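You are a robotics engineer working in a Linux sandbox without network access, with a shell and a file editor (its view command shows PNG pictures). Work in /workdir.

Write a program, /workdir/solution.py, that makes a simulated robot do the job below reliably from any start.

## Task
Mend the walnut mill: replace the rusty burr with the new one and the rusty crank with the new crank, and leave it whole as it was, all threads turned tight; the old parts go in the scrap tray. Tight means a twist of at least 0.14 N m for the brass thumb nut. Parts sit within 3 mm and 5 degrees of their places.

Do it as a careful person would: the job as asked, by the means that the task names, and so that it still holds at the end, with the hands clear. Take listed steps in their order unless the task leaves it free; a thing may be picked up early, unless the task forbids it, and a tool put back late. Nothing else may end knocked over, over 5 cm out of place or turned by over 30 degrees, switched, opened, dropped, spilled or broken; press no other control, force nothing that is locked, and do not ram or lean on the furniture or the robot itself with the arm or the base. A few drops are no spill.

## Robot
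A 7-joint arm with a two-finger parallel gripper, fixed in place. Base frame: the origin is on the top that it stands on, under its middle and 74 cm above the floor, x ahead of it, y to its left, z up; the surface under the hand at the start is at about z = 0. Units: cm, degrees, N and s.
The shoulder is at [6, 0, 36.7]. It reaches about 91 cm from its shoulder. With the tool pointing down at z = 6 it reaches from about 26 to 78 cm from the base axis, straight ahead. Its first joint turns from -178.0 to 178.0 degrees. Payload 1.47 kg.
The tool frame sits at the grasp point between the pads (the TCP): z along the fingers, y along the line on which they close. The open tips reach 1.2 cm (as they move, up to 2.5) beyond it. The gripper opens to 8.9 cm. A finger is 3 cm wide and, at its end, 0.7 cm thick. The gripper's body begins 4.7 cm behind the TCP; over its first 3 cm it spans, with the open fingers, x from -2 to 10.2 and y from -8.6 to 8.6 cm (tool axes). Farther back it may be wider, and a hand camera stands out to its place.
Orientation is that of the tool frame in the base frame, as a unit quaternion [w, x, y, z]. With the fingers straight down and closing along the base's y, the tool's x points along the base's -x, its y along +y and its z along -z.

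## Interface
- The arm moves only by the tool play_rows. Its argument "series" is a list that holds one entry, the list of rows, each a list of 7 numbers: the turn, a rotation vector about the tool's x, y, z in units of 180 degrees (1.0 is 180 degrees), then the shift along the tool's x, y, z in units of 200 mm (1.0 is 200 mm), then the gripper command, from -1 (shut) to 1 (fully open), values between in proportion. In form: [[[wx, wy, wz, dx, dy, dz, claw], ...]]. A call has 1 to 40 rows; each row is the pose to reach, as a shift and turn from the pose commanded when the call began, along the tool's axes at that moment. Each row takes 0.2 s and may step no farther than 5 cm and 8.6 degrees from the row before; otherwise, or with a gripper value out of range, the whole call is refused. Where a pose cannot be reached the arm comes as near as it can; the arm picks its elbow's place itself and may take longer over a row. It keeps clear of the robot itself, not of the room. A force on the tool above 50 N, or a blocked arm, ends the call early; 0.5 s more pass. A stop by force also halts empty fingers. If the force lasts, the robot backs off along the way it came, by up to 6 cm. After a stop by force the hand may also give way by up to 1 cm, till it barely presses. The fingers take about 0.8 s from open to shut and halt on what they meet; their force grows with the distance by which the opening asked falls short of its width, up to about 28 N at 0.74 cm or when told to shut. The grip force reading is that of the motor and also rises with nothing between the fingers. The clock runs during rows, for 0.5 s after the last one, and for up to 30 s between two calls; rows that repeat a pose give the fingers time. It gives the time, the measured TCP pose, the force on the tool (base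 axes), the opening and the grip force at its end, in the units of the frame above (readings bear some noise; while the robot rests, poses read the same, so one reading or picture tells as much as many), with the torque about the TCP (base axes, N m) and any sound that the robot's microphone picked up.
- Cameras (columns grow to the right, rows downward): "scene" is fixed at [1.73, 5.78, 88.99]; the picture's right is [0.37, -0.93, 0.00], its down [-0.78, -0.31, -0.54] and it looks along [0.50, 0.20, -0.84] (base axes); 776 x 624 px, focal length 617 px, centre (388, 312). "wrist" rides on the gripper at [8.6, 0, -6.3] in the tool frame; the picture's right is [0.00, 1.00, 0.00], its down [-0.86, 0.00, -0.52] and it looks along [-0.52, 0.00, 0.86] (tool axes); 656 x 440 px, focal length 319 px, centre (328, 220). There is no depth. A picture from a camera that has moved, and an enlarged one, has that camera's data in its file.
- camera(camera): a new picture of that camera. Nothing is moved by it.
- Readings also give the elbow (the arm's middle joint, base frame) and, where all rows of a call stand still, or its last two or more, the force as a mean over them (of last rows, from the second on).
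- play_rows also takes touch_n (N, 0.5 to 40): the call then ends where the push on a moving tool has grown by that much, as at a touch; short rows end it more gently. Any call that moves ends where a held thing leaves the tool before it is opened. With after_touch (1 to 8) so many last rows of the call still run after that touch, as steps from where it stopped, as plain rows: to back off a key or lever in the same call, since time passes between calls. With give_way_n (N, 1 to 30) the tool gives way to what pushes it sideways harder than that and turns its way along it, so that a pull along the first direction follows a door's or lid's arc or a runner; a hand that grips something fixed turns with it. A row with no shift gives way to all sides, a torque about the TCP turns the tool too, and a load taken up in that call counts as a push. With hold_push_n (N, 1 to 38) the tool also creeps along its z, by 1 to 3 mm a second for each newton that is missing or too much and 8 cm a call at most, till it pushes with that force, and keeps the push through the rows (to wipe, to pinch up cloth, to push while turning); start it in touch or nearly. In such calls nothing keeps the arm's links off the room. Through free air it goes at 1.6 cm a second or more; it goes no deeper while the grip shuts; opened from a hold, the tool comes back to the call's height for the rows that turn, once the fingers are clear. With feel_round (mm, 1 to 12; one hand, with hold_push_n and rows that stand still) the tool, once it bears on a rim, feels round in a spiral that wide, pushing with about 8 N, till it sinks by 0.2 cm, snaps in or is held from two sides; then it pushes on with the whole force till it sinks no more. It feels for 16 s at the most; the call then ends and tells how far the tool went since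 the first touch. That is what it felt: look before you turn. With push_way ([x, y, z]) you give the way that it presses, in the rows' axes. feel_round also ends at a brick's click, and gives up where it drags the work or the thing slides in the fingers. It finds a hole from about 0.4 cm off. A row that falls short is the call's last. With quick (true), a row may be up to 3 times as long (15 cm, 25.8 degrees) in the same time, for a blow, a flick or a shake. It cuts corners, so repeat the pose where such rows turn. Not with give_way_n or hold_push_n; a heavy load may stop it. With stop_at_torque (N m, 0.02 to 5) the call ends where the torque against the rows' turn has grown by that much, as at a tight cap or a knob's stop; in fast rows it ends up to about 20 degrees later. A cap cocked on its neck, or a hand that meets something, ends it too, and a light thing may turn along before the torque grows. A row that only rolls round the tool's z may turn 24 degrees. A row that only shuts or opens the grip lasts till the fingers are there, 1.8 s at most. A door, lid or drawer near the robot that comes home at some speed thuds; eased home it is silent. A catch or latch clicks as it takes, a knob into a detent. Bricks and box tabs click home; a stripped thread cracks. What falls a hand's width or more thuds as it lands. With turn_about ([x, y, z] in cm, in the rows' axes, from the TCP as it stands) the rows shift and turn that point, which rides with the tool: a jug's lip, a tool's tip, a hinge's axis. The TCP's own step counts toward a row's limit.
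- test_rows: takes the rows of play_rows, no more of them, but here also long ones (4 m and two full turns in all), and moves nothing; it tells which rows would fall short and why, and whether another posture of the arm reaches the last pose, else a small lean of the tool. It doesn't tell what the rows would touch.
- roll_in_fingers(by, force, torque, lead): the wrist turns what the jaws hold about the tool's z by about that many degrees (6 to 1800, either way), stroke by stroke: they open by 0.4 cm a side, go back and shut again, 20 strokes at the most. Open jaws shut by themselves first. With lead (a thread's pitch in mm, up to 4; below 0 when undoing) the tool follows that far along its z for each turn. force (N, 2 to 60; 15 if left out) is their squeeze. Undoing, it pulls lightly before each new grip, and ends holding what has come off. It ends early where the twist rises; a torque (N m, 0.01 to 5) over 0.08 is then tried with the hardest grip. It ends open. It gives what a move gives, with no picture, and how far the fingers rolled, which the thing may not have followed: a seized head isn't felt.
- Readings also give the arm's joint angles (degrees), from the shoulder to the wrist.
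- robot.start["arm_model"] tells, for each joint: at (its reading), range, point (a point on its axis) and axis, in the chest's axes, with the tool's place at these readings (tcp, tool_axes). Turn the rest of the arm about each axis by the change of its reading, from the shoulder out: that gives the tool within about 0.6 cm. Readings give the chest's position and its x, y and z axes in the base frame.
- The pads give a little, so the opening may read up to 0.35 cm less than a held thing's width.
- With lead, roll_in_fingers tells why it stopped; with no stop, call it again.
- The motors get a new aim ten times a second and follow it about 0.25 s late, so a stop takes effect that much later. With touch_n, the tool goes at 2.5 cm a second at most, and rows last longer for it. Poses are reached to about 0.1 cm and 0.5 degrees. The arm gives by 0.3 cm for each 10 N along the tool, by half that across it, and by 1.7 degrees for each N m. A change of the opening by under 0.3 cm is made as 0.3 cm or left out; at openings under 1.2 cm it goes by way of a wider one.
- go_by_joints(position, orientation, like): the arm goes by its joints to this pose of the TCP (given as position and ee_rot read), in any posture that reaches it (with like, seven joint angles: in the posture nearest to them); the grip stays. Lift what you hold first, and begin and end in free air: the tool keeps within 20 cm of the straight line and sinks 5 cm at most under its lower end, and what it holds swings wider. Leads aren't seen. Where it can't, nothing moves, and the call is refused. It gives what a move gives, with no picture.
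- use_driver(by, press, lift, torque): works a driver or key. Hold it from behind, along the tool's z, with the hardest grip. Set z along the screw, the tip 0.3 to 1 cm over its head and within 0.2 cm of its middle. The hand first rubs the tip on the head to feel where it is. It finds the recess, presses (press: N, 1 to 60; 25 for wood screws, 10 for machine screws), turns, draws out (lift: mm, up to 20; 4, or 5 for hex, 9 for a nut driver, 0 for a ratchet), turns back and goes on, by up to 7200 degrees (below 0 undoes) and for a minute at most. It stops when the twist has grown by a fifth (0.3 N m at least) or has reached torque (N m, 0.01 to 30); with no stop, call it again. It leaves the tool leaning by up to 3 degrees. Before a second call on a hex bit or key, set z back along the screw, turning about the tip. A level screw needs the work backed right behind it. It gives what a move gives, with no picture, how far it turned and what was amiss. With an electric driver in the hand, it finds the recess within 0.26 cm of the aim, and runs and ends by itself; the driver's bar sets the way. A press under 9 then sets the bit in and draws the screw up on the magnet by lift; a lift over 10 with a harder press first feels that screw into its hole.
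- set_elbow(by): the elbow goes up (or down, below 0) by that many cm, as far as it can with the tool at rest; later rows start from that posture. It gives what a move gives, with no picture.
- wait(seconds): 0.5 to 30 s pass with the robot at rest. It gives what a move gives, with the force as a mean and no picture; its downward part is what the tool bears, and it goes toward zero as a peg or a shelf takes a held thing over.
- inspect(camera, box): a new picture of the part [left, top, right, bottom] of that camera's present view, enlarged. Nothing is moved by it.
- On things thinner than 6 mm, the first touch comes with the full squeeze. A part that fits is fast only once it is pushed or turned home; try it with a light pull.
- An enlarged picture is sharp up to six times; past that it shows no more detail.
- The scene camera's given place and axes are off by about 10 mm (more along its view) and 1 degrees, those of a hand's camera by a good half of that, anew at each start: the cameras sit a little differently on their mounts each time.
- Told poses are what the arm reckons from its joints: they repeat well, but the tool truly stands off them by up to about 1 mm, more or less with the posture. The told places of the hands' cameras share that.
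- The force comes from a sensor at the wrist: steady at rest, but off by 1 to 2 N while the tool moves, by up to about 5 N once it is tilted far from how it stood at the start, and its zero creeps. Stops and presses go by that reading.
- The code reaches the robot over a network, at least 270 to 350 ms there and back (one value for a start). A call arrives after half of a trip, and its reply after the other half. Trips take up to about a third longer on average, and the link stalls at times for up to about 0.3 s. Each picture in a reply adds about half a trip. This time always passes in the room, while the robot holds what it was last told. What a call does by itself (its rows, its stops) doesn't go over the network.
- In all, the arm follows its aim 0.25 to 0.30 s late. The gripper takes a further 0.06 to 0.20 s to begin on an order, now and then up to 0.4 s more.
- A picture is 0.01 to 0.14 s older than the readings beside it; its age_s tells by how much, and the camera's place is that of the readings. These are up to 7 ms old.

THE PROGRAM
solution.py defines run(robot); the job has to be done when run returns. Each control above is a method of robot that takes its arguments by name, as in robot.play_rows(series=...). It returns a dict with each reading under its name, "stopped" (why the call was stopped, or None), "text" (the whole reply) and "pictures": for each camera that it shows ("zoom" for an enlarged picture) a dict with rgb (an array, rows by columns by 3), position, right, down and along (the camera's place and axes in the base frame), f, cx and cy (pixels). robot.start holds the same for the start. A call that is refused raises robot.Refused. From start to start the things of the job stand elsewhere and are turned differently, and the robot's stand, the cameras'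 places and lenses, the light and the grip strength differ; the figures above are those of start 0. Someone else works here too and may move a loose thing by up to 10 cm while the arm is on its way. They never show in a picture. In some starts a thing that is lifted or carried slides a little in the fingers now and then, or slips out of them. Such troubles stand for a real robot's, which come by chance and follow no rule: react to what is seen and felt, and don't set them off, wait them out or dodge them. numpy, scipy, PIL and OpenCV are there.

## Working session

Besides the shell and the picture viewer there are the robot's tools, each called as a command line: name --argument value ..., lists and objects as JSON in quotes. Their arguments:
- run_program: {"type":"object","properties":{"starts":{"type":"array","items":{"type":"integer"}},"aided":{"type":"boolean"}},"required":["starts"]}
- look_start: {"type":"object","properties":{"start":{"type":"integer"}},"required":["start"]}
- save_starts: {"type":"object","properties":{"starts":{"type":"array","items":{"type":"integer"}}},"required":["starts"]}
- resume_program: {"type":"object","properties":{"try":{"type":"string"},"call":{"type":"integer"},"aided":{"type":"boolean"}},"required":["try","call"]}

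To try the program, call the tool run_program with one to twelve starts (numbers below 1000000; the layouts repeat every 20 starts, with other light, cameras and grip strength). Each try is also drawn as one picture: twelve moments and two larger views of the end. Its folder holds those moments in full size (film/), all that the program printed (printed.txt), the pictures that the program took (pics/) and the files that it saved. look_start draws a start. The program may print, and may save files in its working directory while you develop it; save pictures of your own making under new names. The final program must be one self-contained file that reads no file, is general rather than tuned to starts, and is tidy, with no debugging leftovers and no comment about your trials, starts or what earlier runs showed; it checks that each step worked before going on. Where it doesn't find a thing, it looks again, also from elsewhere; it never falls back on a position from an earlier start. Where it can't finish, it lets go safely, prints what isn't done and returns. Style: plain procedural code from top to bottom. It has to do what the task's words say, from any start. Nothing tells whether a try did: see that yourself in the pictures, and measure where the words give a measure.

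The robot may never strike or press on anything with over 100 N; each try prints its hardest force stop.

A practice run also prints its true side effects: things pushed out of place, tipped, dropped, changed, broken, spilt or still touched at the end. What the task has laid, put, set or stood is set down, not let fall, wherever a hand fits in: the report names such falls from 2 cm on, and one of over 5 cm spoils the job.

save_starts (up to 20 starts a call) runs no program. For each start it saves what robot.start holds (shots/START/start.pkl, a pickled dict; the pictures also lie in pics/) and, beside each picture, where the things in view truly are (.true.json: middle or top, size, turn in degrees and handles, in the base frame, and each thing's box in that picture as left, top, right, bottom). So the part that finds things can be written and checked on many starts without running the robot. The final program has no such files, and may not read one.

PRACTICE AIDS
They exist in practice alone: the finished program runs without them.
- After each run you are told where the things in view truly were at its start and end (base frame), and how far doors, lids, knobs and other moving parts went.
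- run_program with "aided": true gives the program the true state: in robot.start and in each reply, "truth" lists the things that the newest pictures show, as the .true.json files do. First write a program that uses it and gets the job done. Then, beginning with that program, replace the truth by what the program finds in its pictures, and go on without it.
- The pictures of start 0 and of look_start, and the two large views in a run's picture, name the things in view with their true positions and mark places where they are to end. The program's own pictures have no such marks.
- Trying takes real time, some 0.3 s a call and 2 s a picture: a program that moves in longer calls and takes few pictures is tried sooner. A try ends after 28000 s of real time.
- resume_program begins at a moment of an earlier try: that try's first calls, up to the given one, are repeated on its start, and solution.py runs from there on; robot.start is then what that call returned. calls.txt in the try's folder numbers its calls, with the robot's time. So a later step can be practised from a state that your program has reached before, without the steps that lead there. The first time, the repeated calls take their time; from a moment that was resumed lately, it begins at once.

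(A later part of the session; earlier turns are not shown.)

```bash
cd /workdir && sed -n 1321,1731p solution.py
```

```text
        go(*carrying(at(S.mill, SPINDLE_TOP + HEIGHT["burr"] + 1.5), spin(UP, yaw)))
        if lower_onto(yaw, SPINDLE_TOP, BURR_TOP - HEIGHT["burr"], 0.15):
            break
        set_down(*free_spot(grips[::15]))
    else:
        raise Trouble("the new burr does not go down the spindle")
    for last in (False, False, True):
        move(at(S.p, S.reply["position"][2] + 0.05))
        let_go()
        move(at(S.p, 20), step=1.5)
        S.square = measure_square()
        error = S.square - S.yaw - 1.5
        if abs(error) < 2.1 or last:
            break
        p, R = grip_pose("new burr", ("shaft", bearing(S.R[:, 0]), 0), (seated, 0))
        move(at(p, 20), R)
        if touch(p[2], force=4, step=0.3) or not take_hold("new burr", seated, np.eye(3), WIDTH["shaft"]):
            raise Trouble("could not take hold of the new burr to turn it")
        stroke(-error, 6)


def hang_crank(yaw):
    """Lets go of the seated crank so that it rests on the hopper's rim and bears against the square."""
    pivot = at(held_pose()[0] + 1.1 * way(yaw), SHOULDER_TOP)
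    offset, turn = S.held.offset, S.held.turn

    def hanging(tilt, out, up):
        Q = spin(UP, yaw) @ spin([0, 1, 0], tilt)
        R = Q @ turn.T
        return pivot + Q @ [out - 1.1, 0, 1.1] + up * UP - R @ offset, R

    play([hanging(0, 0, 0), hanging(4, 0, 0)] + [hanging(SAG, -0.1, 0)] * 4)
    let_go()
    for _ in range(3):
        # One finger presses on the arm and draws it outwards as the hand opens; the other never rubs the hub.
        move(*hanging(SAG, -0.1, -0.3), step=0.1, hold=1, gap=OPENING["hub ends"])
        play([hanging(SAG, -0.1, -0.4)] * 4, gap=4.8)
        move(S.p + 0.7 * UP, step=0.05, hold=2)
        hub, Q = at(S.mill, SHOULDER_TOP + 1.3), spin(UP, yaw) @ spin([0, 1, 0], SAG)
        _, R, _ = fit_edges([zoom(hub + 2.5 * way(yaw), 5)], crank_edges(), hub, Q, [0.3, 0.3, 0.3, 3, 5, 5])
        if R[2, 0] > -np.sin(np.radians(SAG + 2)):
            break
    move(S.p + 4 * UP, step=0.5)
    S.places["new crank"] = hub, yaw


def fit_the_crank():
    ends = [("hub ends", turn, 0) for turn in (90, -90)]
    for _ in range(6):
        if pick_up("new crank", ends):
            go(*carrying(at(S.mill, SPINDLE_TOP + HEIGHT["crank"] + 1.5), spin(UP, S.square)))
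            if lower_onto(S.square, BURR_TOP, SHOULDER_TOP, 0.11):
                return hang_crank(S.square)
            move(S.p + 1.5 * UP, step=0.5)
        elif not pick_up("new crank", all_round("knob", [0, 10, -10, 20, -20])):
            raise Lost("new crank", S.places["new crank"][0], "lies where the hand cannot get at it")
        set_down(*free_spot(ends))
    raise Trouble("the new crank does not go onto the burr's square")


def crank_yaw(sag):
    """The yaw of the new crank on the mill, where it hangs down by sag."""
    view, hub = look_at_crank(25), at(S.mill, SHOULDER_TOP + 1.1 + 0.02 * sag)
    poses = [(hub, spin(UP, yaw) @ spin([0, 1, 0], sag)) for yaw in S.yaw + np.arange(-30, 30.1, 1)]
    best = poses[contrast([view], crank_edges(hole=False), poses, 0.08).argmax()]
    _, R, share = fit_edges([view], crank_edges(hole=False), *best, [0, 0.05, 0, 0, 0, 3], (0.12, 0.07))
    if share < 0.4:
        raise Lost("new crank", hub, "is not to be seen on the mill")
    return S.yaw + wrap(bearing(R[:, 0]) - S.yaw)


def set_crank_straight():
    """Tightening drags the crank round; turns it back by its knob to where the old one pointed."""
    hub = at(S.mill, SHOULDER_TOP + 1.1)
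    for allowed in (1.8, 2.5, 3, 3.5, 3.5):
        yaw = crank_yaw(0)
        if abs(yaw - S.yaw) < allowed:
            return
        S.places["new crank"] = hub, yaw
        grip = max(all_round("knob", [0, 15, -15, 30]), key=lambda g: grip_worth("new crank", g))
        p, R = grip_pose("new crank", grip)
        S.gap = OPENING["knob"]
        go(p + 5 * UP, R)
        if touch(p[2], force=4, step=0.3) or not take_hold("new crank", hub, spin(UP, yaw), WIDTH["knob"]):
            raise Trouble("could not take hold of the new crank's knob")
        move(*grip_pose("new crank", grip, (hub, S.yaw)), step=0.2, hold=2)
        let_go()
        move(S.p + 5 * UP, step=1.5)
    raise Trouble("the new crank does not keep its angle")


# ---------------------------------------------------------------- getting fallen parts back

def views_round(point, radius):
    """Enlarged pictures of a point from four well-spread directions with a clear line of sight."""
    options = []
    for turn, pitch, distance in itertools.product(range(-150, 151, 30), (0, 15, -12, 35, 50), (25, 32)):
        R = hand(bearing(point - SHOULDER) + turn, pitch)
        sight = R @ S.eye.axes[:, 2]
        p = point - distance * sight - R @ S.eye.origin
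        if ease(p, R, 8.9) > 2.5:
            clear = min(room_at(point - np.arange(5, distance, 2)[:, None] * sight).min(), 4)
            options.append((0.1 * clear - 0.01 * distance - 0.001 * abs(pitch) - 2 * max(0, sight[2] + 0.82), turn, sight, p, R))
    chosen, views = [], []
    for _ in range(4 * bool(options)):
        chosen.append(max(options, key=lambda o: o[0] + min([np.linalg.norm(o[2] - c[2]) for c in chosen] + [0.7])))
    for _, _, _, p, R in sorted(chosen, key=lambda o: o[1]):
        go(p, R)
        views.append(zoom(point, radius))
    return views


def locate(name, expected, sure):
    """The full pose of a part that is expected near a point; unless that is sure, the whole bench is searched first."""
    best = None, None, 0.33
    for near_only in [True] * sure + [False, False]:
        spots = [expected]
        if not near_only:
            go(S.lookout, hand(S.azimuth, 31))
            spots = fresh_spots(name, survey(S.lookout, S.azimuth)) + [S.origin.get(name, expected), at(S.mill, 12)]
            spots = sorted(spots, key=lambda spot: apart(spot, expected) + 6 * (spot is spots[-1]))
        for spot in spots:
            views = views_round(spot, {"nut": 5, "burr": 7.5, "crank": 9}[kind_of(name)])
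            for seed in range(3 * bool(views)):
                found = fit_fallen(views, name, spot, seed)
                best = max(best, found, key=lambda f: f[2])
                if not 0.15 < found[2] < 0.45:
                    break
            if best[2] > 0.4:
                break
        if best[0] is not None:
            p, Q, _ = best
            lowest = p[2] + (np.vstack(solids_of(name)) @ Q[2]).min()
            return p - UP * lowest * (lowest < 0.25), Q
    raise Trouble(f"the {name} is nowhere to be seen")


def pinches_of(name):
    """Lines inside a part that the pads may close on: both ends, the width, and the closing axis unless it is round."""
    if name == "nut":
        return [((0, 0, -0.1), (0, 0, -1.2), 2.9, None), ((-0.6, 0, -0.95), (0.6, 0, -0.95), 1.9, (0, 0, 1))]
    if "burr" in name:
        return [((0, 0, -1.1), (0, 0, -5.1), 2.15, None)]
    return [((KNOB, 0, 1.0), (KNOB, 0, 2.6), 2.35, None), ((-1.2, 0, -0.55), (1.2, 0, -0.55), 2.8, (0, 1, 0)),
            ((2, 0, -0.8), (6.5, 0, -0.8), 1.6, (0, 1, 0)), ((0, -1.2, -0.55), (0, 1.2, -0.55), 1.1, (0, 0, 1))]


def clear_of_bench(heights, ups, gap):
    """The room to spare under the finger tips and the body, for TCP heights and the upward directions in the tool frame."""
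    tips = block((-1.5, 1.5), gap + 1.6, (2.5,))
    body = hand_points(gap)
    body = body[spatial.ConvexHull(body).vertices]
    return heights + np.minimum((ups @ tips.T).min(1) - 0.12, (ups @ body[body[:, 2] < -2].T).min(1) - 0.45)


def in_the_way(x, y, z, gap):
    """Tells which points, in the tool frame, the hand would run into as it comes in along its fingers."""
    outer = gap / 2 + 0.3 + np.interp(z, [-4.4, -2.5, 0, 1.3], [6, 2.5, 2.0, 0.9])
    return (abs(x) < 1.75) & (abs(y) > gap / 2 - 0.25) & (abs(y) < outer) & (z < 2.75) | (z < -3.8)


def grips_on(name, p, Q, slack):
    """Ways to pinch a part where it lies and lay it down again, the most upright first.

    Each is its merit, the hand's pose, the part's width there, and the direction in the part's frame that ends up on top.
    """
    rng, points, count, found = np.random.default_rng(S.shifts), model_of(name)[0][:, 0], 200000, []
    for a, b, width, axis in pinches_of(name):
        y = unit(np.outer(rng.choice([-1, 1], count), axis) if axis else rng.normal(size=(count, 3)) * [1, 1, 0])
        z = unit(np.cross(y, rng.normal(size=(count, 3))))
        G, line = np.stack([np.cross(y, z), y, z], -1), np.linspace(a, b, 12)
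        t = line[rng.integers(12, size=count)] - np.einsum("nij,nj->ni", G, rng.uniform([-1.3, 0, 1], [1.3, 0, 2.3], (count, 3)))
        room = clear_of_bench(p[2] + t @ Q[2], Q[2] @ G, width + slack)
        keep = (room > 0) & (z @ Q[2] < -0.45)
        keep[keep] = room_by_mill(p + (t[keep, None] + finger_tips(width + slack) @ G[keep].transpose(0, 2, 1)) @ Q.T).min(1) > 0
        G, t, room = (v[keep][:12000] for v in (G, t, room))
        x, y, z = np.einsum("nji,nmj->inm", G, line - t[:, None])
        contact = ((abs(x) < 1.4) & (abs(z - 1) < 1.3)).mean(1) * np.linalg.norm(line[-1] - line[0])
        fits = (contact > 0.35) & ~in_the_way(*np.einsum("nji,nmj->inm", G, points - t[:, None]), width + slack).any(1)
        sideways = -G[:, :, 2] * ([0, 1, 0] if "crank" in name else [1, 1, 0])
        for tilt in {"nut": (0, 15, 30, 90, 105, 180), "burr": (0, 18, 98), "crank": (0, 15, 35, 90, 130)}[kind_of(name)]:
            ups = np.cos(np.radians(tilt)) * UP + np.sin(np.radians(tilt)) * unit(sideways)
            in_tool = np.einsum("nj,nji->ni", ups, G)
            spare = clear_of_bench((t * ups).sum(1) - (ups @ points.T).min(1), in_tool, width + slack)
            leans = 2 + G[:, :, 2] @ Q[2] + in_tool[:, 2]
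            merit = np.minimum(contact, 1.5) + 3 * np.minimum(room, 0.25) + np.minimum(spare, 0.2) - 1.5 * leans - tilt / 30
            good = np.flatnonzero(fits & (spare > -0.4) & (in_tool[:, 2] < -0.35))
            found += [(merit[i], p + Q @ t[i], Q @ G[i], width, ups[i]) for i in good[::len(good) // 1500 + 1]]
    return sorted(found, key=lambda grip: -grip[0])


def finger_tips(gap):
    return np.vstack([block((-1.5, 0, 1.5), gap + y, (2.45,)) for y in (0, 1.5)])


@functools.lru_cache
def mill_section():
    """The distance to the mill's spindle, burr, hopper and column, by height and radius in half millimetres."""
    outline = [(0, SPINDLE_TOP), (0.5, SPINDLE_TOP), (1.1, BURR_TOP), (1.1, 8.3), (2.5, 8.3), (5.0, 10.4), (5.0, RIM_TOP),
               (5.3, RIM_TOP), (5.3, 10.2), (3.2, 8.0), (3.2, 0), (0, 0)]
    solid = cv2.fillPoly(np.zeros((600, 400), np.uint8), [np.round(np.array(outline) * 20).astype(np.int32)], 1)
    return ndimage.distance_transform_edt(solid == 0) / 20


def room_by_mill(points):
    out = np.linalg.norm(points[..., :2] - S.mill[:2], axis=-1)
    return ndimage.map_coordinates(mill_section(), [20 * points[..., 2], 20 * out], order=1, mode="nearest")


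def room_for(points):
    """As room_at, but with room in the hopper and under it."""
    return np.minimum.reduce([room_by_mill(points), post_distance(points, posts_of("mill")[2:]), room_at(points, ["mill"])]).min()


def room_for_hand(p, R, gap):
    """The room round the hand at a pose and on its way in along the fingers; below 0 where the arm cannot get there."""
    if min(reach_margin(p, R), reach_margin(p - 4 * R[:, 2] + 4 * UP, R)) < 0.5:
        return -1
    tips = np.vstack([finger_tips(gap) - [0, 0, back] for back in range(5)])
    room = room_for(p + tips @ R.T)
    for spacing, room_of in [(1.0, lambda points: room_by_mill(points).min()), (2.2, room_for)]:
        body = hand_points(gap, spacing)
        body = np.vstack([body[body[:, 2] < 0.1], body[body[:, 2] < 0.1] - [0, 0, 4]])
        room = min(room, room_of(p + body @ R.T) - 0.3) if room > 0 else room
    return room


def best_grip_on(name, p, Q):
    """The best of the grips that leave room for the hand, with its opening; None where there is none."""
    best = -99, None
    for slack in (1.2, 0.7):
        for merit, tcp, R, width, up in grips_on(name, p, Q, slack):
            if merit < best[0]:
                break
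            room = room_for_hand(tcp, R, width + slack)
            merit -= 2 * max(0.6 - room, 0) + 0.15 * max(4 - reach_margin(tcp, R), 0)
            if room > 0.05 and merit > best[0]:
                best = merit, (tcp, R, width, width + slack, up)
        if best[1]:
            return best[1]


def reach_in(p, R, gap):
    """Brings the hand to a pose along its fingers; tells whether it got there."""
    S.gap = gap
    go(p - 4 * R[:, 2] + 4 * UP, R)
    move(p - 4 * R[:, 2], step=1.5)
    move(p, step=0.2, touch_n=3)
    return np.linalg.norm(S.p - p) < 0.45


def back_out():
    move(S.p - 4 * S.R[:, 2], step=1)
    move(S.p + 4 * UP, step=2)


def nudge(name, placed):
    """Pushes a part on the bench, given as points on it, into the open with the shut fingers; tells where to."""
    rng, middle, low, pushes = np.random.default_rng(S.shifts), placed.mean(0), placed[:, 2].min(), []
    for heading in map(way, range(0, 360, 15)):
        path = min(room_for(placed + k * heading + 0.5 * UP) for k in range(1, 6))
        gain = min(room_at(placed + 5 * heading + 6 * UP).min(), 8) + 4 * min(path, 0.5)
        for aim in rng.choice(placed, 2500):
            R, back = spin(rng.normal(0, 20, 3) * [1, 1, 0], 1) @ hand(rng.uniform(0, 360)), rng.uniform(1.5, 5)
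            start = at(aim - back * heading, low + 0.35 + 1.5 * abs(R[2, 0]) + 0.8 * abs(R[2, 1])) - 2.45 * R[:, 2]
            if R[2, 2] < -0.55 and low < 4 and not in_the_way(*((placed - start) @ R).T, 0).any():
                off_middle = abs(np.cross(aim - middle, heading)[2])
                pushes.append((gain + R[2, 2] ** 2 - 0.1 * back - 0.4 * off_middle, start, R, (back + 3) * heading))
    for _, start, R, push in sorted(pushes, key=lambda o: -o[0]):
        if all(room_for_hand(start + k * push, R, 0) > 0.15 for k in (1, 0, 0.5, 0.25, 0.75)):
            if reach_in(start, R, 0):
                move(S.p + push, step=0.3, touch_n=6)
                move(S.p - 0.6 * unit(push))
            back_out()
            return middle + 4 * unit(push)
    raise Trouble(f"the {name} lies where the hand cannot get at it")


def shift(name, p, Q):
    """Takes a part as it lies and sets it on open bench, as near upright as the hand can turn it; tells where."""
    points = model_of(name)[0][:, 0]
    placed, grip = p + points @ Q.T, best_grip_on(name, p, Q)
    S.shifts += 1
    if grip is None:
        return nudge(name, placed)
    tcp, R, width, opening, up = grip
    if not reach_in(tcp, R, opening) or not take_hold(name, p, Q, width):
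        back_out()
        return placed.mean(0)
    if placed[:, 2].min() > 4:
        move(S.p + (SPINDLE_TOP + 1.5 - placed[:, 2].min()) * UP, step=0.4)
    else:
        nearest = np.linalg.norm(placed[:, :2] - S.mill[:2], axis=1).min()
        move(S.p + 2 * UP, step=0.4)
        move(S.p + max(6.5 - nearest, 0) * way(bearing(placed.mean(0) - S.mill)), step=0.5)
        move(at(S.p, max(S.p[2], 12)), step=1.5)
    top, Q = free_spot(up=up)
    set_down(top, Q)
    return top + Q @ points.mean(0)


def recover(name, expected):
    """Finds a part that got away and has it stand on open bench, or lie in the tray if it is scrap."""
    points, sure = model_of(name)[0][:, 0], False
    S.done.discard(name)
    for _ in range(10):
        S.places.pop(name, None)
        fingers(max(S.gap, S.reply["finger_gap"] + 1.4))
        move(S.p + 4 * UP, step=1.5)
        S.gap = 8.9
        p, Q = locate(name, expected, sure)
        placed = p + points @ Q.T
        expected, sure = placed.mean(0), True
        if name == "nut":
            S.done.add("nut off")
            if Q[2, 2] > 0.96 and apart(p, S.mill) < 0.5 and p[2] > SPINDLE_TOP:
                return S.done.discard("nut off")
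        if "rusty" in name and placed[:, 2].min() < 1 and all(in_tray(q, 0.2) for q in placed):
            S.places[name], S.tumbled[name] = (p, 0), placed[::4] - p
            return S.done.add(name)
        stands = Q[2, 2] > 0.997 and placed[:, 2].min() < 0.2
        in_the_open = room_at(placed).min() > 1.5 and 24 < apart(p, SHOULDER) < 66
        if stands and in_the_open and all(apart(p, tried) > 1 for tried in S.tried):
            S.places[name] = at(p, HEIGHT[kind_of(name)]), bearing(Q[:, 0])
            return S.tried.append(p)
        over_it = [other for other, (q, _) in S.places.items() if "crank" in other and q[2] > 12]
        if over_it and apart(expected, S.mill) < 5.5 and expected[2] > 7:
            recover(over_it[0], S.places[over_it[0]][0])
            continue
        try:
            expected = shift(name, p, Q)
        except Lost as lost:
            expected, sure = lost.place, False
    raise Trouble(f"could not get the {name} back")


def seat_hopper():
    """Looks whether a falling part has knocked the loose hopper askew, and sets it back by its wall if so."""
    seated, edges = at(S.mill, RIM_TOP), circle(5.15, 0, 60)
    tilts = [spin(way(yaw), tilt) for tilt in range(0, 31, 2) for yaw in range(0, 360, 10)]
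    poses = [(seated + 7.5 * (Q[:, 2] - UP) + 2 * np.hypot(*Q[:2, 2]) * UP, Q) for Q in tilts]
    for _ in range(4):
        views = views_round(seated, 8)
        likeliest = poses[contrast(views, edges, poses, 0.2).argmax()]
        p, Q, _ = fit_edges(views, edges, *likeliest, [0.5, 0.5, 0.5, 5, 5, 0], (0.3, 0.15))
        if apart(p, seated) < 0.5 and Q[2, 2] > np.cos(np.radians(5)):
            return
        grips = [(5.1 * way(side) + 1.0 * UP, hand(side + turn)) for side in range(0, 360, 15) for turn in (90, -90)]
        spot, R = max(grips, key=lambda g: apart(p + Q @ g[0], seated) + 3 * min(
            ease(p + Q @ g[0], Q @ g[1], 2.4, ["mill"]), ease(seated + g[0], g[1], 2.4, ["mill"]), 1.5))
        if reach_in(p + Q @ spot, Q @ R, 2.4) and fingers(0, hold=2) > 0.1:
            move(S.p + 0.3 * UP, step=0.1)
            move(seated + spot + 0.8 * UP, R, step=0.2, touch_n=10)
            touch(seated[2] + spot[2] - 0.3, force=4, step=0.1)
        fingers(2.4, hold=1)
        back_out()
    raise Trouble("the hopper does not sit straight")


# ---------------------------------------------------------------- the job

STEPS = {"nut off": remove_nut, "rusty crank": remove_crank, "rusty burr": remove_burr, "new burr": fit_the_burr,
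         "new crank": fit_the_crank, "nut": fit_the_nut, "crank straight": set_crank_straight}
OUTCOMES = ["nut taken off", "rusty crank in the tray", "rusty burr in the tray", "new burr fitted",
            "new crank fitted", "nut turned tight", "crank set to its old angle"]


def begin(robot):
    S.robot, S.reply, S.held, S.gap, S.mount = robot, robot.start, None, 8.9, np.zeros(6)
    S.places, S.origin, S.tumbled, S.tried, S.done, S.setbacks, S.shifts = {}, {}, {}, [], set(), 0, 0
    S.p, S.R = pose_of(robot.start)
    S.eye = view_of(robot.start["pictures"]["wrist"])
    S.eye.origin, S.eye.axes = S.R.T @ (S.eye.origin - S.p), S.R.T @ S.eye.axes


def mend():
    """Takes the first open step until none is left, getting back any part that is lost on the way."""
    while len(S.done) < len(STEPS):
        step = next(step for step in STEPS if step not in S.done)
        try:
            STEPS[step]()
            S.done.add(step)
        except Lost as lost:
            S.setbacks += 1
            if S.setbacks > 10:
                raise
            recover(lost.name, lost.place)
            seat_hopper()


def let_go_safely():
    """Sets down what is held, on open bench if it can and else straight below."""
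    with contextlib.suppress(Trouble, S.robot.Refused):
        if S.held:
            set_down(*free_spot(up=held_pose()[1][2]))
    with contextlib.suppress(Trouble, S.robot.Refused):
        if S.held:
            touch(0, step=0.4)
            let_go()


def run(robot):
    begin(robot)
    try:
        look_round()
        mend()
    except Exception as trouble:
        print(f"Stopped: {trouble}.")
        print("Not done:", ", ".join(outcome for step, outcome in zip(STEPS, OUTCOMES) if step not in S.done))
        let_go_safely()
    move(S.p + 8 * UP, step=2)
```

```bash
cd /workdir && cp solution.py dev/final_v1.py && md5sum solution.py
```

```text
68e8ac816f215aa3cab5d6b17220296a  solution.py
```

run_program --starts '[500,501,502,503,504,505,506,507,508,509,510,511]' --aided false

```text
start 500: the program ran to its end; ended at 578 s after 271 calls; force stops 0; side effects: none; picture: runs/081_start500/film.png
truly, at the start (base frame, cm): new burr middle [46.4, 11.4, 4.4], turned -16.0 degrees; enamel hopper middle [54.5, 23.3, 9.8], turned -135.0 degrees; new crank middle [26.6, 6.7, 2.3], turned 126.0 degrees; brass thumb nut middle [54.5, 23.3, 15.3], turned -135.0 degrees; rusty burr middle [54.5, 23.3, 9.9], turned -135.0 degrees; rusty crank middle [51.5, 20.4, 15.5], turned -135.0 degrees; scrap top [72.1, 43.8, 0.4], turned -135.0 degrees; leaflet middle [59.8, -1.3, 13.3], turned -130.0 degrees
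truly, at the end (base frame, cm): new burr middle [54.5, 23.3, 9.9], turned 46.0 degrees; enamel hopper middle [54.5, 23.3, 9.8], turned -135.0 degrees; new crank middle [51.7, 20.4, 15.5], turned -134.0 degrees; brass thumb nut middle [54.5, 23.3, 15.3], turned 1.0 degrees; rusty burr middle [73.9, 41.9, 4.8], turned -130.0 degrees; rusty crank middle [71.3, 45.9, 2.7], turned 59.0 degrees; scrap top [72.2, 43.8, 0.4], turned -135.0 degrees; leaflet middle [59.8, -1.3, 13.3], turned -130.0 degrees; scrap tray middle [72.2, 43.8, 1.4], turned -135.0 degrees

start 501: the program ran to its end; ended at 545 s after 247 calls; force stops 0; side effects: none; picture: runs/081_start501/film.png
truly, at the start (base frame, cm): new burr middle [41.1, 18.8, 4.4], turned 86.0 degrees; enamel hopper middle [43.8, 33.9, 9.8], turned -135.0 degrees; new crank middle [28.0, 38.7, 2.3], turned -68.0 degrees; brass thumb nut middle [43.8, 33.9, 15.3], turned -135.0 degrees; rusty burr middle [43.8, 33.9, 9.9], turned -135.0 degrees; rusty crank middle [40.9, 31.0, 15.5], turned -135.0 degrees; scrap top [61.5, 54.4, 0.4], turned -135.0 degrees
truly, at the end (base frame, cm): new burr middle [43.9, 33.9, 9.9], turned 134.0 degrees; enamel hopper middle [43.8, 33.9, 9.8], turned -135.0 degrees; new crank middle [41.0, 31.1, 15.5], turned -135.0 degrees; brass thumb nut middle [43.8, 33.9, 15.3], turned 12.0 degrees; rusty burr middle [64.4, 53.2, 4.8], turned -135.0 degrees; rusty crank middle [60.0, 55.7, 2.7], turned 75.0 degrees; scrap top [61.5, 54.4, 0.4], turned -135.0 degrees; leaflet middle [69.0, 19.1, 13.3], turned -136.0 degrees; scrap tray middle [61.5, 54.4, 1.4], turned -135.0 degrees

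start 502: the program ran to its end; ended at 539 s after 268 calls; force stops 0; side effects: none; picture: runs/081_start502/film.png
truly, at the start (base frame, cm): new burr middle [40.0, 4.8, 4.4], turned -51.0 degrees; enamel hopper middle [50.9, 26.9, 9.8], turned -135.0 degrees; new crank middle [28.8, 16.5, 2.3], turned -30.0 degrees; brass thumb nut middle [50.9, 26.9, 15.3], turned -135.0 degrees; rusty burr middle [50.9, 26.9, 9.9], turned -135.0 degrees; rusty crank middle [48.0, 24.0, 15.5], turned -135.0 degrees; scrap top [68.6, 47.4, 0.4], turned -135.0 degrees
truly, at the end (base frame, cm): new burr middle [51.0, 26.9, 9.9], turned -46.0 degrees; enamel hopper middle [50.9, 26.9, 9.8], turned -135.0 degrees; new crank middle [48.0, 23.9, 15.5], turned -135.0 degrees; brass thumb nut middle [50.9, 26.9, 15.3], turned 39.0 degrees; rusty burr middle [71.1, 46.2, 4.8], turned -135.0 degrees; rusty crank middle [66.5, 48.5, 2.7], turned 76.0 degrees; scrap top [68.6, 47.4, 0.4], turned -135.0 degrees; leaflet middle [79.2, 11.0, 13.3], turned -141.0 degrees; scrap tray middle [68.6, 47.4, 1.4], turned -135.0 degrees

start 503: the program ran to its end; ended at 591 s after 290 calls; force stops 0; side effects: none; picture: runs/081_start503/film.png
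truly, at the start (base frame, cm): new burr middle [30.5, 23.1, 4.4], turned 180.0 degrees; enamel hopper middle [17.0, 45.0, 9.8], turned -90.0 degrees; new crank middle [8.8, 46.7, 2.3], turned 93.0 degrees; brass thumb nut middle [17.0, 45.0, 15.3], turned -90.0 degrees; rusty burr middle [17.0, 45.0, 9.9], turned -90.0 degrees; rusty crank middle [17.0, 40.9, 15.5], turned -90.0 degrees; scrap top [15.0, 72.0, 0.4], turned -90.0 degrees
truly, at the end (base frame, cm): new burr middle [17.0, 45.0, 9.9], turned 177.0 degrees; enamel hopper middle [17.0, 45.0, 9.8], turned -90.0 degrees; new crank middle [16.9, 41.0, 15.5], turned -92.0 degrees; brass thumb nut middle [17.0, 45.0, 15.3], turned 66.0 degrees; rusty burr middle [16.8, 77.0, 4.8], turned -91.0 degrees; rusty crank middle [13.0, 73.5, 2.7], turned 120.0 degrees; scrap top [15.0, 72.0, 0.4], turned -90.0 degrees; leaflet middle [44.5, 54.5, 13.3], turned -107.0 degrees; scrap tray middle [15.0, 72.0, 1.4], turned -90.0 degrees

start 504: the program ran to its end; ended at 563 s after 264 calls; force stops 0; side effects: none; picture: runs/081_start504/film.png
truly, at the start (base frame, cm): new burr middle [44.7, 6.9, 4.4], turned 135.0 degrees; enamel hopper middle [54.4, 23.3, 9.8], turned -135.0 degrees; new crank middle [54.2, 10.5, 2.3], turned 102.0 degrees; brass thumb nut middle [54.4, 23.3, 15.3], turned -135.0 degrees; rusty burr middle [54.4, 23.3, 9.9], turned -135.0 degrees; rusty crank middle [51.5, 20.4, 15.5], turned -135.0 degrees; scrap top [72.1, 43.8, 0.4], turned -135.0 degrees
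truly, at the end (base frame, cm): new burr middle [54.5, 23.3, 9.9], turned 134.0 degrees; enamel hopper middle [54.4, 23.3, 9.8], turned -135.0 degrees; new crank middle [51.7, 20.4, 15.5], turned -134.0 degrees; brass thumb nut middle [54.4, 23.3, 15.3], turned 9.0 degrees; rusty burr middle [70.6, 45.7, 4.8], turned -127.0 degrees; rusty crank middle [74.6, 43.0, 2.7], turned 29.0 degrees; scrap top [72.1, 43.9, 0.4], turned -135.0 degrees; leaflet middle [63.8, -7.3, 13.3], turned -137.0 degrees; scrap tray middle [72.1, 43.9, 1.4], turned -135.0 degrees

start 505: the program ran to its end; ended at 557 s after 263 calls; force stops 0; side effects: none; picture: runs/081_start505/film.png
truly, at the start (base frame, cm): new burr middle [36.4, 30.1, 4.4], turned -112.0 degrees; enamel hopper middle [50.9, 19.8, 9.8], turned -135.0 degrees; new crank middle [48.0, 1.8, 2.3], turned -109.0 degrees; brass thumb nut middle [50.9, 19.8, 15.3], turned -135.0 degrees; rusty burr middle [50.9, 19.8, 9.9], turned -135.0 degrees; rusty crank middle [48.0, 16.9, 15.5], turned -135.0 degrees; scrap top [68.6, 40.3, 0.4], turned -135.0 degrees; leaflet middle [74.1, -1.7, 13.3], turned -141.0 degrees
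truly, at the end (base frame, cm): new burr middle [51.0, 19.8, 9.9], turned -134.0 degrees; enamel hopper middle [50.9, 19.8, 9.8], turned -135.0 degrees; new crank middle [48.1, 16.9, 15.5], turned -134.0 degrees; brass thumb nut middle [50.9, 19.8, 15.3], turned 10.0 degrees; rusty burr middle [71.2, 45.1, 4.8], turned -126.0 degrees; rusty crank middle [71.3, 39.8, 2.7], turned 15.0 degrees; leaflet middle [74.1, -1.7, 13.3], turned -141.0 degrees; scrap tray middle [68.6, 40.3, 1.4], turned -135.0 degrees

start 506: the program ran to its end; ended at 1045 s after 422 calls; force stops 0; side effects: none; picture: runs/081_start506/film.png
truly, at the start (base frame, cm): new burr middle [51.1, 12.7, 4.4], turned 113.0 degrees; enamel hopper middle [43.8, 19.8, 9.8], turned -135.0 degrees; new crank middle [30.3, 12.9, 2.3], turned 82.0 degrees; brass thumb nut middle [43.8, 19.8, 15.3], turned -135.0 degrees; rusty burr middle [43.8, 19.8, 9.9], turned -135.0 degrees; rusty crank middle [40.9, 16.9, 15.5], turned -135.0 degrees; scrap top [61.5, 40.3, 0.4], turned -135.0 degrees; leaflet middle [59.8, -4.8, 13.3], turned -137.0 degrees
truly, at the end (base frame, cm): new burr middle [43.8, 19.8, 9.9], turned -134.0 degrees; enamel hopper middle [43.9, 19.8, 9.8], turned -135.0 degrees; new crank middle [10.7, -9.6, 1.3], turned 11.0 degrees; brass thumb nut middle [30.1, 31.4, 1.0], turned -86.0 degrees; rusty burr middle [60.3, 36.3, 4.8], turned -126.0 degrees; rusty crank middle [60.8, 42.1, 2.7], turned -165.0 degrees; scrap top [61.6, 40.3, 0.4], turned -135.0 degrees; leaflet middle [59.8, -4.8, 13.3], turned -137.0 degrees
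Stopped: the new crank is nowhere to be seen.
Not done: new crank fitted, nut turned tight, crank set to its old angle

start 507: the program ran to its end; ended at 830 s after 394 calls; force stops 0; side effects: none; picture: runs/081_start507/film.png
truly, at the start (base frame, cm): new burr middle [25.7, 19.3, 4.4], turned -32.0 degrees; enamel hopper middle [54.5, 23.3, 9.8], turned -135.0 degrees; new crank middle [60.7, 11.8, 2.3], turned -15.0 degrees; brass thumb nut middle [54.5, 23.3, 15.3], turned -135.0 degrees; rusty burr middle [54.5, 23.3, 9.9], turned -135.0 degrees; rusty crank middle [51.5, 20.4, 15.5], turned -135.0 degrees; scrap top [72.1, 43.8, 0.4], turned -135.0 degrees
truly, at the end (base frame, cm): new burr middle [54.5, 23.3, 9.9], turned -44.0 degrees; enamel hopper middle [54.5, 23.3, 9.8], turned -135.0 degrees; new crank middle [51.7, 20.4, 15.5], turned -134.0 degrees; brass thumb nut middle [54.5, 23.3, 15.3], turned 15.0 degrees; rusty burr middle [73.6, 41.2, 4.8], turned -127.0 degrees; rusty crank middle [70.4, 45.9, 2.7], turned 60.0 degrees; scrap top [72.1, 43.8, 0.4], turned -135.0 degrees; leaflet middle [73.4, -1.2, 13.3], turned -134.0 degrees; scrap tray middle [72.1, 43.8, 1.4], turned -135.0 degrees

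start 508: the program ran to its end; ended at 600 s after 274 calls; force stops 0; side effects: none; picture: runs/081_start508/film.png
truly, at the start (base frame, cm): new burr middle [21.7, -2.9, 4.4], turned -40.0 degrees; enamel hopper middle [50.0, -7.0, 9.8], turned 180.0 degrees; new crank middle [29.4, -5.5, 2.3], turned 80.0 degrees; brass thumb nut middle [50.0, -7.0, 15.3], turned -180.0 degrees; rusty burr middle [50.0, -7.0, 9.9], turned 180.0 degrees; rusty crank middle [45.9, -7.0, 15.5], turned -180.0 degrees; scrap top [77.0, -5.0, 0.4], turned 180.0 degrees
truly, at the end (base frame, cm): new burr middle [50.0, -7.0, 9.9], turned 1.0 degrees; enamel hopper middle [50.0, -7.0, 9.8], turned 180.0 degrees; new crank middle [45.9, -7.0, 15.5], turned -180.0 degrees; brass thumb nut middle [50.0, -7.0, 15.3], turned -24.0 degrees; rusty burr middle [80.1, -7.7, 4.8], turned -171.0 degrees; rusty crank middle [78.4, -3.0, 2.7], turned 30.0 degrees; scrap top [77.0, -5.0, 0.4], turned -180.0 degrees; scrap tray middle [77.0, -5.0, 1.4], turned -180.0 degrees; leaflet middle [41.1, -41.0, 13.3], turned 175.0 degrees

start 509: the program ran to its end; ended at 538 s after 269 calls; force stops 0; side effects: none; picture: runs/081_start509/film.png
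truly, at the start (base frame, cm): new burr middle [43.3, 11.7, 4.4], turned 47.0 degrees; enamel hopper middle [43.8, 26.9, 9.8], turned -135.0 degrees; new crank middle [33.3, 3.4, 2.3], turned -113.0 degrees; brass thumb nut middle [43.8, 26.9, 15.3], turned -135.0 degrees; rusty burr middle [43.8, 26.9, 9.9], turned -135.0 degrees; rusty crank middle [40.9, 24.0, 15.5], turned -135.0 degrees; scrap top [61.5, 47.4, 0.4], turned -135.0 degrees
truly, at the end (base frame, cm): new burr middle [43.9, 26.8, 9.9], turned 46.0 degrees; enamel hopper middle [43.9, 26.9, 9.8], turned -135.0 degrees; new crank middle [40.9, 24.0, 15.5], turned -135.0 degrees; brass thumb nut middle [43.8, 26.9, 15.3], turned 27.0 degrees; rusty burr middle [66.3, 49.6, 4.8], turned -124.0 degrees; rusty crank middle [61.0, 49.7, 2.7], turned 75.0 degrees; scrap top [61.5, 47.4, 0.4], turned -135.0 degrees; leaflet middle [66.2, 10.6, 13.3], turned -138.0 degrees; scrap tray middle [61.5, 47.4, 1.4], turned -135.0 degrees

start 510: the program ran to its end; ended at 546 s after 259 calls; force stops 0; side effects: none; picture: runs/081_start510/film.png
truly, at the start (base frame, cm): new burr middle [25.5, 28.1, 4.4], turned 120.0 degrees; enamel hopper middle [40.3, 16.3, 9.8], turned -135.0 degrees; new crank middle [31.1, -1.5, 2.3], turned -172.0 degrees; brass thumb nut middle [40.3, 16.3, 15.3], turned -135.0 degrees; rusty burr middle [40.3, 16.3, 9.9], turned -135.0 degrees; rusty crank middle [37.4, 13.3, 15.5], turned -135.0 degrees; scrap top [58.0, 36.8, 0.4], turned -135.0 degrees; leaflet middle [62.0, -10.8, 13.3], turned -132.0 degrees
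truly, at the end (base frame, cm): new burr middle [40.4, 16.2, 9.9], turned 47.0 degrees; enamel hopper middle [40.3, 16.3, 9.8], turned -135.0 degrees; new crank middle [37.5, 13.3, 15.5], turned -134.0 degrees; brass thumb nut middle [40.3, 16.3, 15.3], turned 41.0 degrees; rusty burr middle [53.1, 34.5, 4.8], turned -127.0 degrees; rusty crank middle [58.3, 34.3, 2.7], turned -105.0 degrees; scrap top [58.0, 36.8, 0.4], turned -135.0 degrees; leaflet middle [62.0, -10.8, 13.3], turned -132.0 degrees; scrap tray middle [58.0, 36.8, 1.4], turned -135.0 degrees

start 511: the program ran to its end; ended at 1299 s after 602 calls; force stops 0; side effects: none; picture: runs/081_start511/film.png
truly, at the start (base frame, cm): new burr middle [52.6, 11.1, 4.4], turned 114.0 degrees; enamel hopper middle [43.8, 19.8, 9.8], turned -135.0 degrees; new crank middle [22.4, 10.0, 2.3], turned 105.0 degrees; brass thumb nut middle [43.8, 19.8, 15.3], turned -135.0 degrees; rusty burr middle [43.8, 19.8, 9.9], turned -135.0 degrees; rusty crank middle [40.9, 16.9, 15.5], turned -135.0 degrees; scrap top [61.5, 40.3, 0.4], turned -135.0 degrees; leaflet middle [64.9, -0.4, 13.3], turned -138.0 degrees
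truly, at the end (base frame, cm): new burr middle [43.9, 19.8, 9.9], turned -135.0 degrees; enamel hopper middle [43.9, 19.8, 9.8], turned -135.0 degrees; new crank middle [41.0, 16.9, 15.5], turned -135.0 degrees; brass thumb nut middle [43.8, 19.8, 15.3], turned 37.0 degrees; rusty burr middle [59.8, 36.2, 4.8], turned 158.0 degrees; rusty crank middle [60.3, 42.0, 2.7], turned -165.0 degrees; scrap top [61.5, 40.3, 0.4], turned -135.0 degrees; leaflet middle [65.1, -0.6, 13.3], turned -138.0 degrees; scrap tray middle [61.5, 40.3, 1.4], turned -135.0 degrees
```

View /workdir/runs/081_start506/film.png

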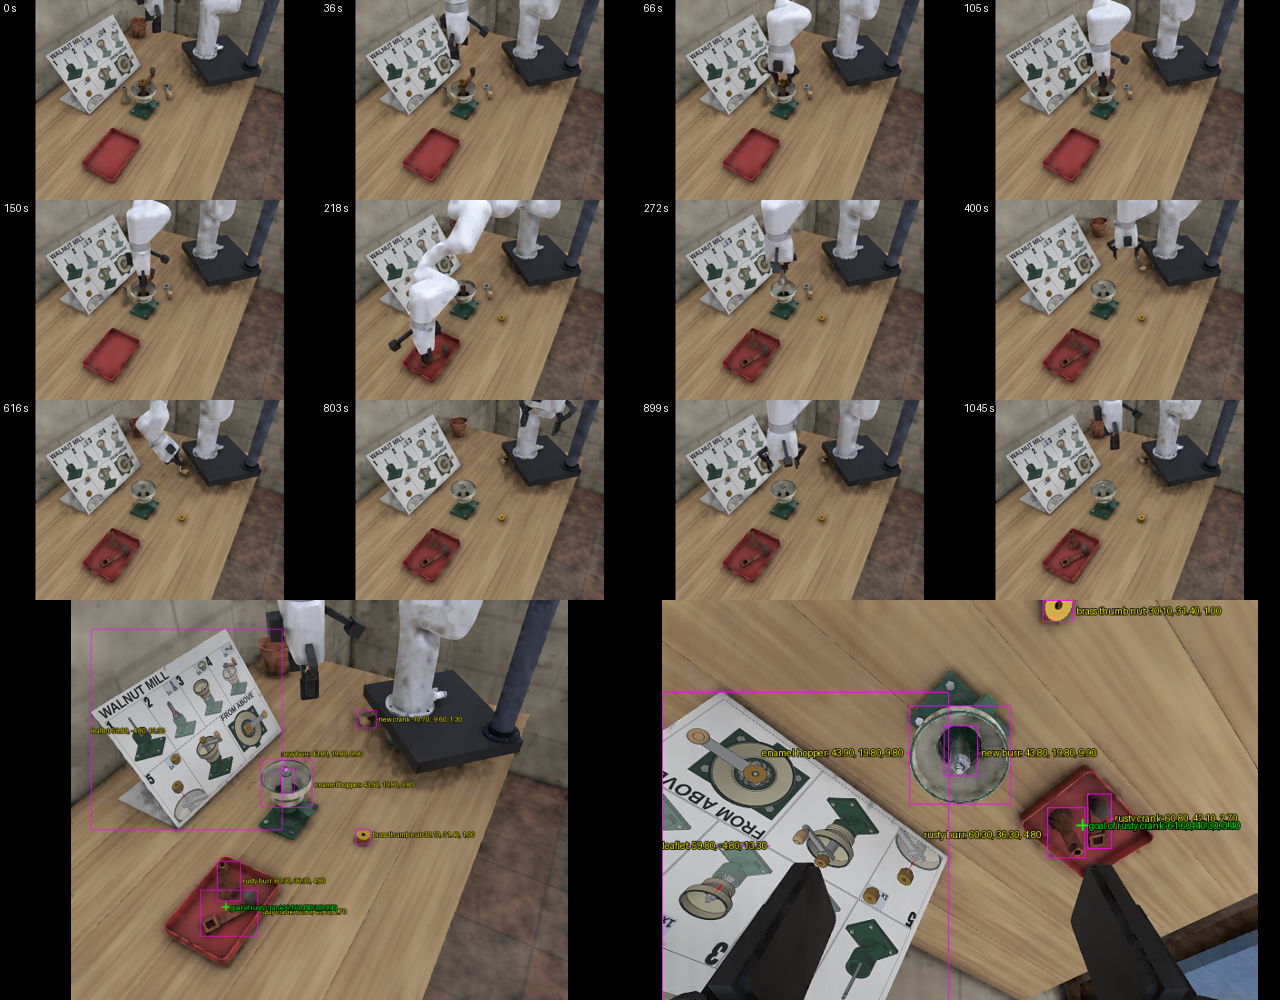

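```bash
cd /workdir/runs/081_start506 && ls | head; ls pics | wc -l; wc -l calls.txt; sed -n 1,5p calls.txt | cut -c1-300
```

```text
calls.txt
film
film.png
pics
printed.txt
solution.py
214
422 calls.txt
1 1.2 s play_rows
2 3.8 s play_rows
3 8.3 s go_by_joints
4 9.6 s play_rows
5 9.9 s camera
```

```bash
cd /workdir/runs/081_start506 && awk '$2>270 && $2<830' calls.txt | awk '{printf "%s:%s:%s ", $1,$2,substr($4,1,4)} END {print ""}'; ls pics | grep png | tr '\n' ' '; ls film
```

```text
128:271.5:play 129:271.9:insp 130:275.1:play 131:280.2:play 132:283.3:play 133:284.4:play 134:285.8:play 135:287.5:play 136:293.6:play 137:294.0:insp 138:299.9:play 139:300.3:insp 140:304.9:play 141:305.2:insp 142:307.1:play 143:307.4:insp 144:308.7:play 145:315.3:play 146:316.4:play 147:318.3:play 148:318.6:insp 149:320.6:play 150:327.6:play 151:329.0:play 152:330.5:play 153:335.1:play 154:336.5:set_ 155:337.7:play 156:338.1:came 157:340.2:play 158:340.5:came 159:343.5:play 160:343.8:came 161:345.8:play 162:346.1:came 163:348.1:play 164:348.5:came 165:351.6:play 166:351.9:came 167:358.4:play 168:359.8:set_ 169:360.1:insp 170:361.5:set_ 171:365.6:play 172:366.8:set_ 173:367.1:insp 174:368.4:set_ 175:371.8:play 176:372.9:set_ 177:373.2:insp 178:374.6:set_ 179:375.8:play 180:378.0:go_b 181:381.3:play 182:381.6:insp 183:400.1:play 184:401.5:set_ 185:401.8:insp 186:405.4:play 187:405.7:insp 188:409.1:play 189:409.5:insp 190:413.8:play 191:415.0:set_ 192:415.3:insp 193:420.6:set_ 194:429.5:play 195:432.2:play 196:433.4:set_ 197:433.7:insp 198:435.0:set_ 199:439.6:play 200:440.9:set_ 201:441.3:insp 202:442.6:set_ 203:445.5:play 204:445.8:insp 205:448.9:play 206:449.2:insp 207:485.7:play 208:486.9:set_ 209:488.3:play 210:493.2:play 211:498.6:play 212:499.7:play 213:501.4:play 214:502.7:play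 215:504.2:play 216:505.6:play 217:509.3:play 218:510.5:set_ 219:510.8:insp 220:515.5:play 221:516.8:set_ 222:517.1:insp 223:518.8:set_ 224:521.7:play 225:522.9:set_ 226:523.2:insp 227:524.5:set_ 228:527.5:play 229:527.8:insp 230:553.0:play 231:554.4:play 232:559.3:play 233:564.8:play 234:565.9:play 235:567.8:play 236:569.0:play 237:570.6:play 238:572.0:play 239:573.4:set_ 240:578.3:play 241:578.6:insp 242:582.6:play 243:584.5:set_ 244:584.8:insp 245:587.9:play 246:588.2:insp 247:591.3:play 248:591.6:insp 249:616.3:play 250:617.9:play 251:622.8:play 252:628.5:play 253:629.5:play 254:631.2:play 255:632.5:play 256:634.0:play 257:635.4:play 258:638.9:play 259:640.1:set_ 260:640.5:insp 261:641.9:set_ 262:646.0:play 263:647.3:set_ 264:647.6:insp 265:649.0:set_ 266:651.9:play 267:652.2:insp 268:656.9:play 269:658.7:set_ 270:659.0:insp 271:679.2:set_ 272:684.7:play 273:685.9:set_ 274:687.4:play 275:692.3:play 276:696.8:play 277:697.9:play 278:699.5:play 279:700.8:play 280:702.3:play 281:703.8:play 282:708.7:play 283:709.9:set_ 284:710.2:insp 285:711.5:set_ 286:712.8:play 287:714.4:go_b 288:719.2:play 289:720.4:set_ 290:720.7:insp 291:722.1:set_ 292:724.0:play 293:725.1:set_ 294:725.5:insp 295:726.8:set_ 296:728.7:play 297:729.0:insp 298:750.5:play 299:752.0:play 300:757.1:play 301:761.9:play 302:763.0:play 303:764.7:play 304:766.0:play 305:767.3:play 306:768.7:play 307:771.6:play 308:773.1:set_ 309:773.4:insp 310:775.0:set_ 311:777.9:play 312:778.2:insp 313:781.3:play 314:781.6:insp 315:785.5:play 316:787.2:set_ 317:787.5:insp 318:791.8:set_ 319:797.5:play 320:799.4:set_ 321:800.8:play 322:801.1:came 323:803.1:play 324:803.5:came 325:805.7:play 326:806.0:came 327:808.0:play 328:808.3:came 329:811.2:play 330:811.5:came 331:814.5:play 332:814.9:came 333:820.6:play 334:820.9:insp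 335:824.5:play 336:825.6:set_ 337:825.9:insp 338:827.2:set_ 
000_scene.png 000_wrist.png 006_wrist.png 008_wrist.png 011_wrist.png 013_wrist.png 015_wrist.png 018_wrist.png 022_zoom.png 023_wrist.png 025_zoom.png 028_zoom.png 030_zoom.png 031_wrist.png 034_zoom.png 037_zoom.png 039_zoom.png 042_zoom.png 043_wrist.png 114_zoom.png 124_wrist.png 130_zoom.png 140_wrist.png 147_zoom.png 149_zoom.png 151_zoom.png 156_zoom.png 161_zoom.png 170_zoom.png 172_zoom.png 175_zoom.png 177_zoom.png 182_zoom.png 191_wrist.png 193_wrist.png 195_wrist.png 198_wrist.png 200_wrist.png 202_wrist.png 205_zoom.png 210_zoom.png 214_zoom.png 219_zoom.png 223_zoom.png 225_zoom.png 227_zoom.png 230_zoom.png 236_zoom.png 240_zoom.png 243_zoom.png 245_zoom.png 259_zoom.png 263_zoom.png 267_zoom.png 270_zoom.png 283_zoom.png 287_zoom.png 289_zoom.png 291_zoom.png 304_zoom.png 308_zoom.png 312_zoom.png 315_zoom.png 330_zoom.png 336_zoom.png 341_zoom.png 344_zoom.png 357_zoom.png 360_zoom.png 362_zoom.png 365_zoom.png 370_wrist.png 373_wrist.png 375_wrist.png 377_wrist.png 379_wrist.png 381_wrist.png 383_zoom.png 386_zoom.png 390_zoom.png 393_zoom.png 400_zoom.png 402_zoom.png 404_zoom.png 407_zoom.png 411_zoom.png 413_zoom.png 416_zoom.png 418_zoom.png 422_wrist.png 424_wrist.png 426_wrist.png 428_wrist.png 430_wrist.png 432_wrist.png 434_zoom.png 437_zoom.png 447_zoom.png 450_zoom.png 456_zoom.png 458_zoom.png 461_zoom.png 464_zoom.png 468_zoom.png 470_zoom.png 472_zoom.png 474_zoom.png 00_0s.png
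01_36s.png
02_66s.png
03_105s.png
04_150s.png
05_218s.png
06_272s.png
07_400s.png
08_616s.png
09_803s.png
10_899s.png
11_1045s.png
```

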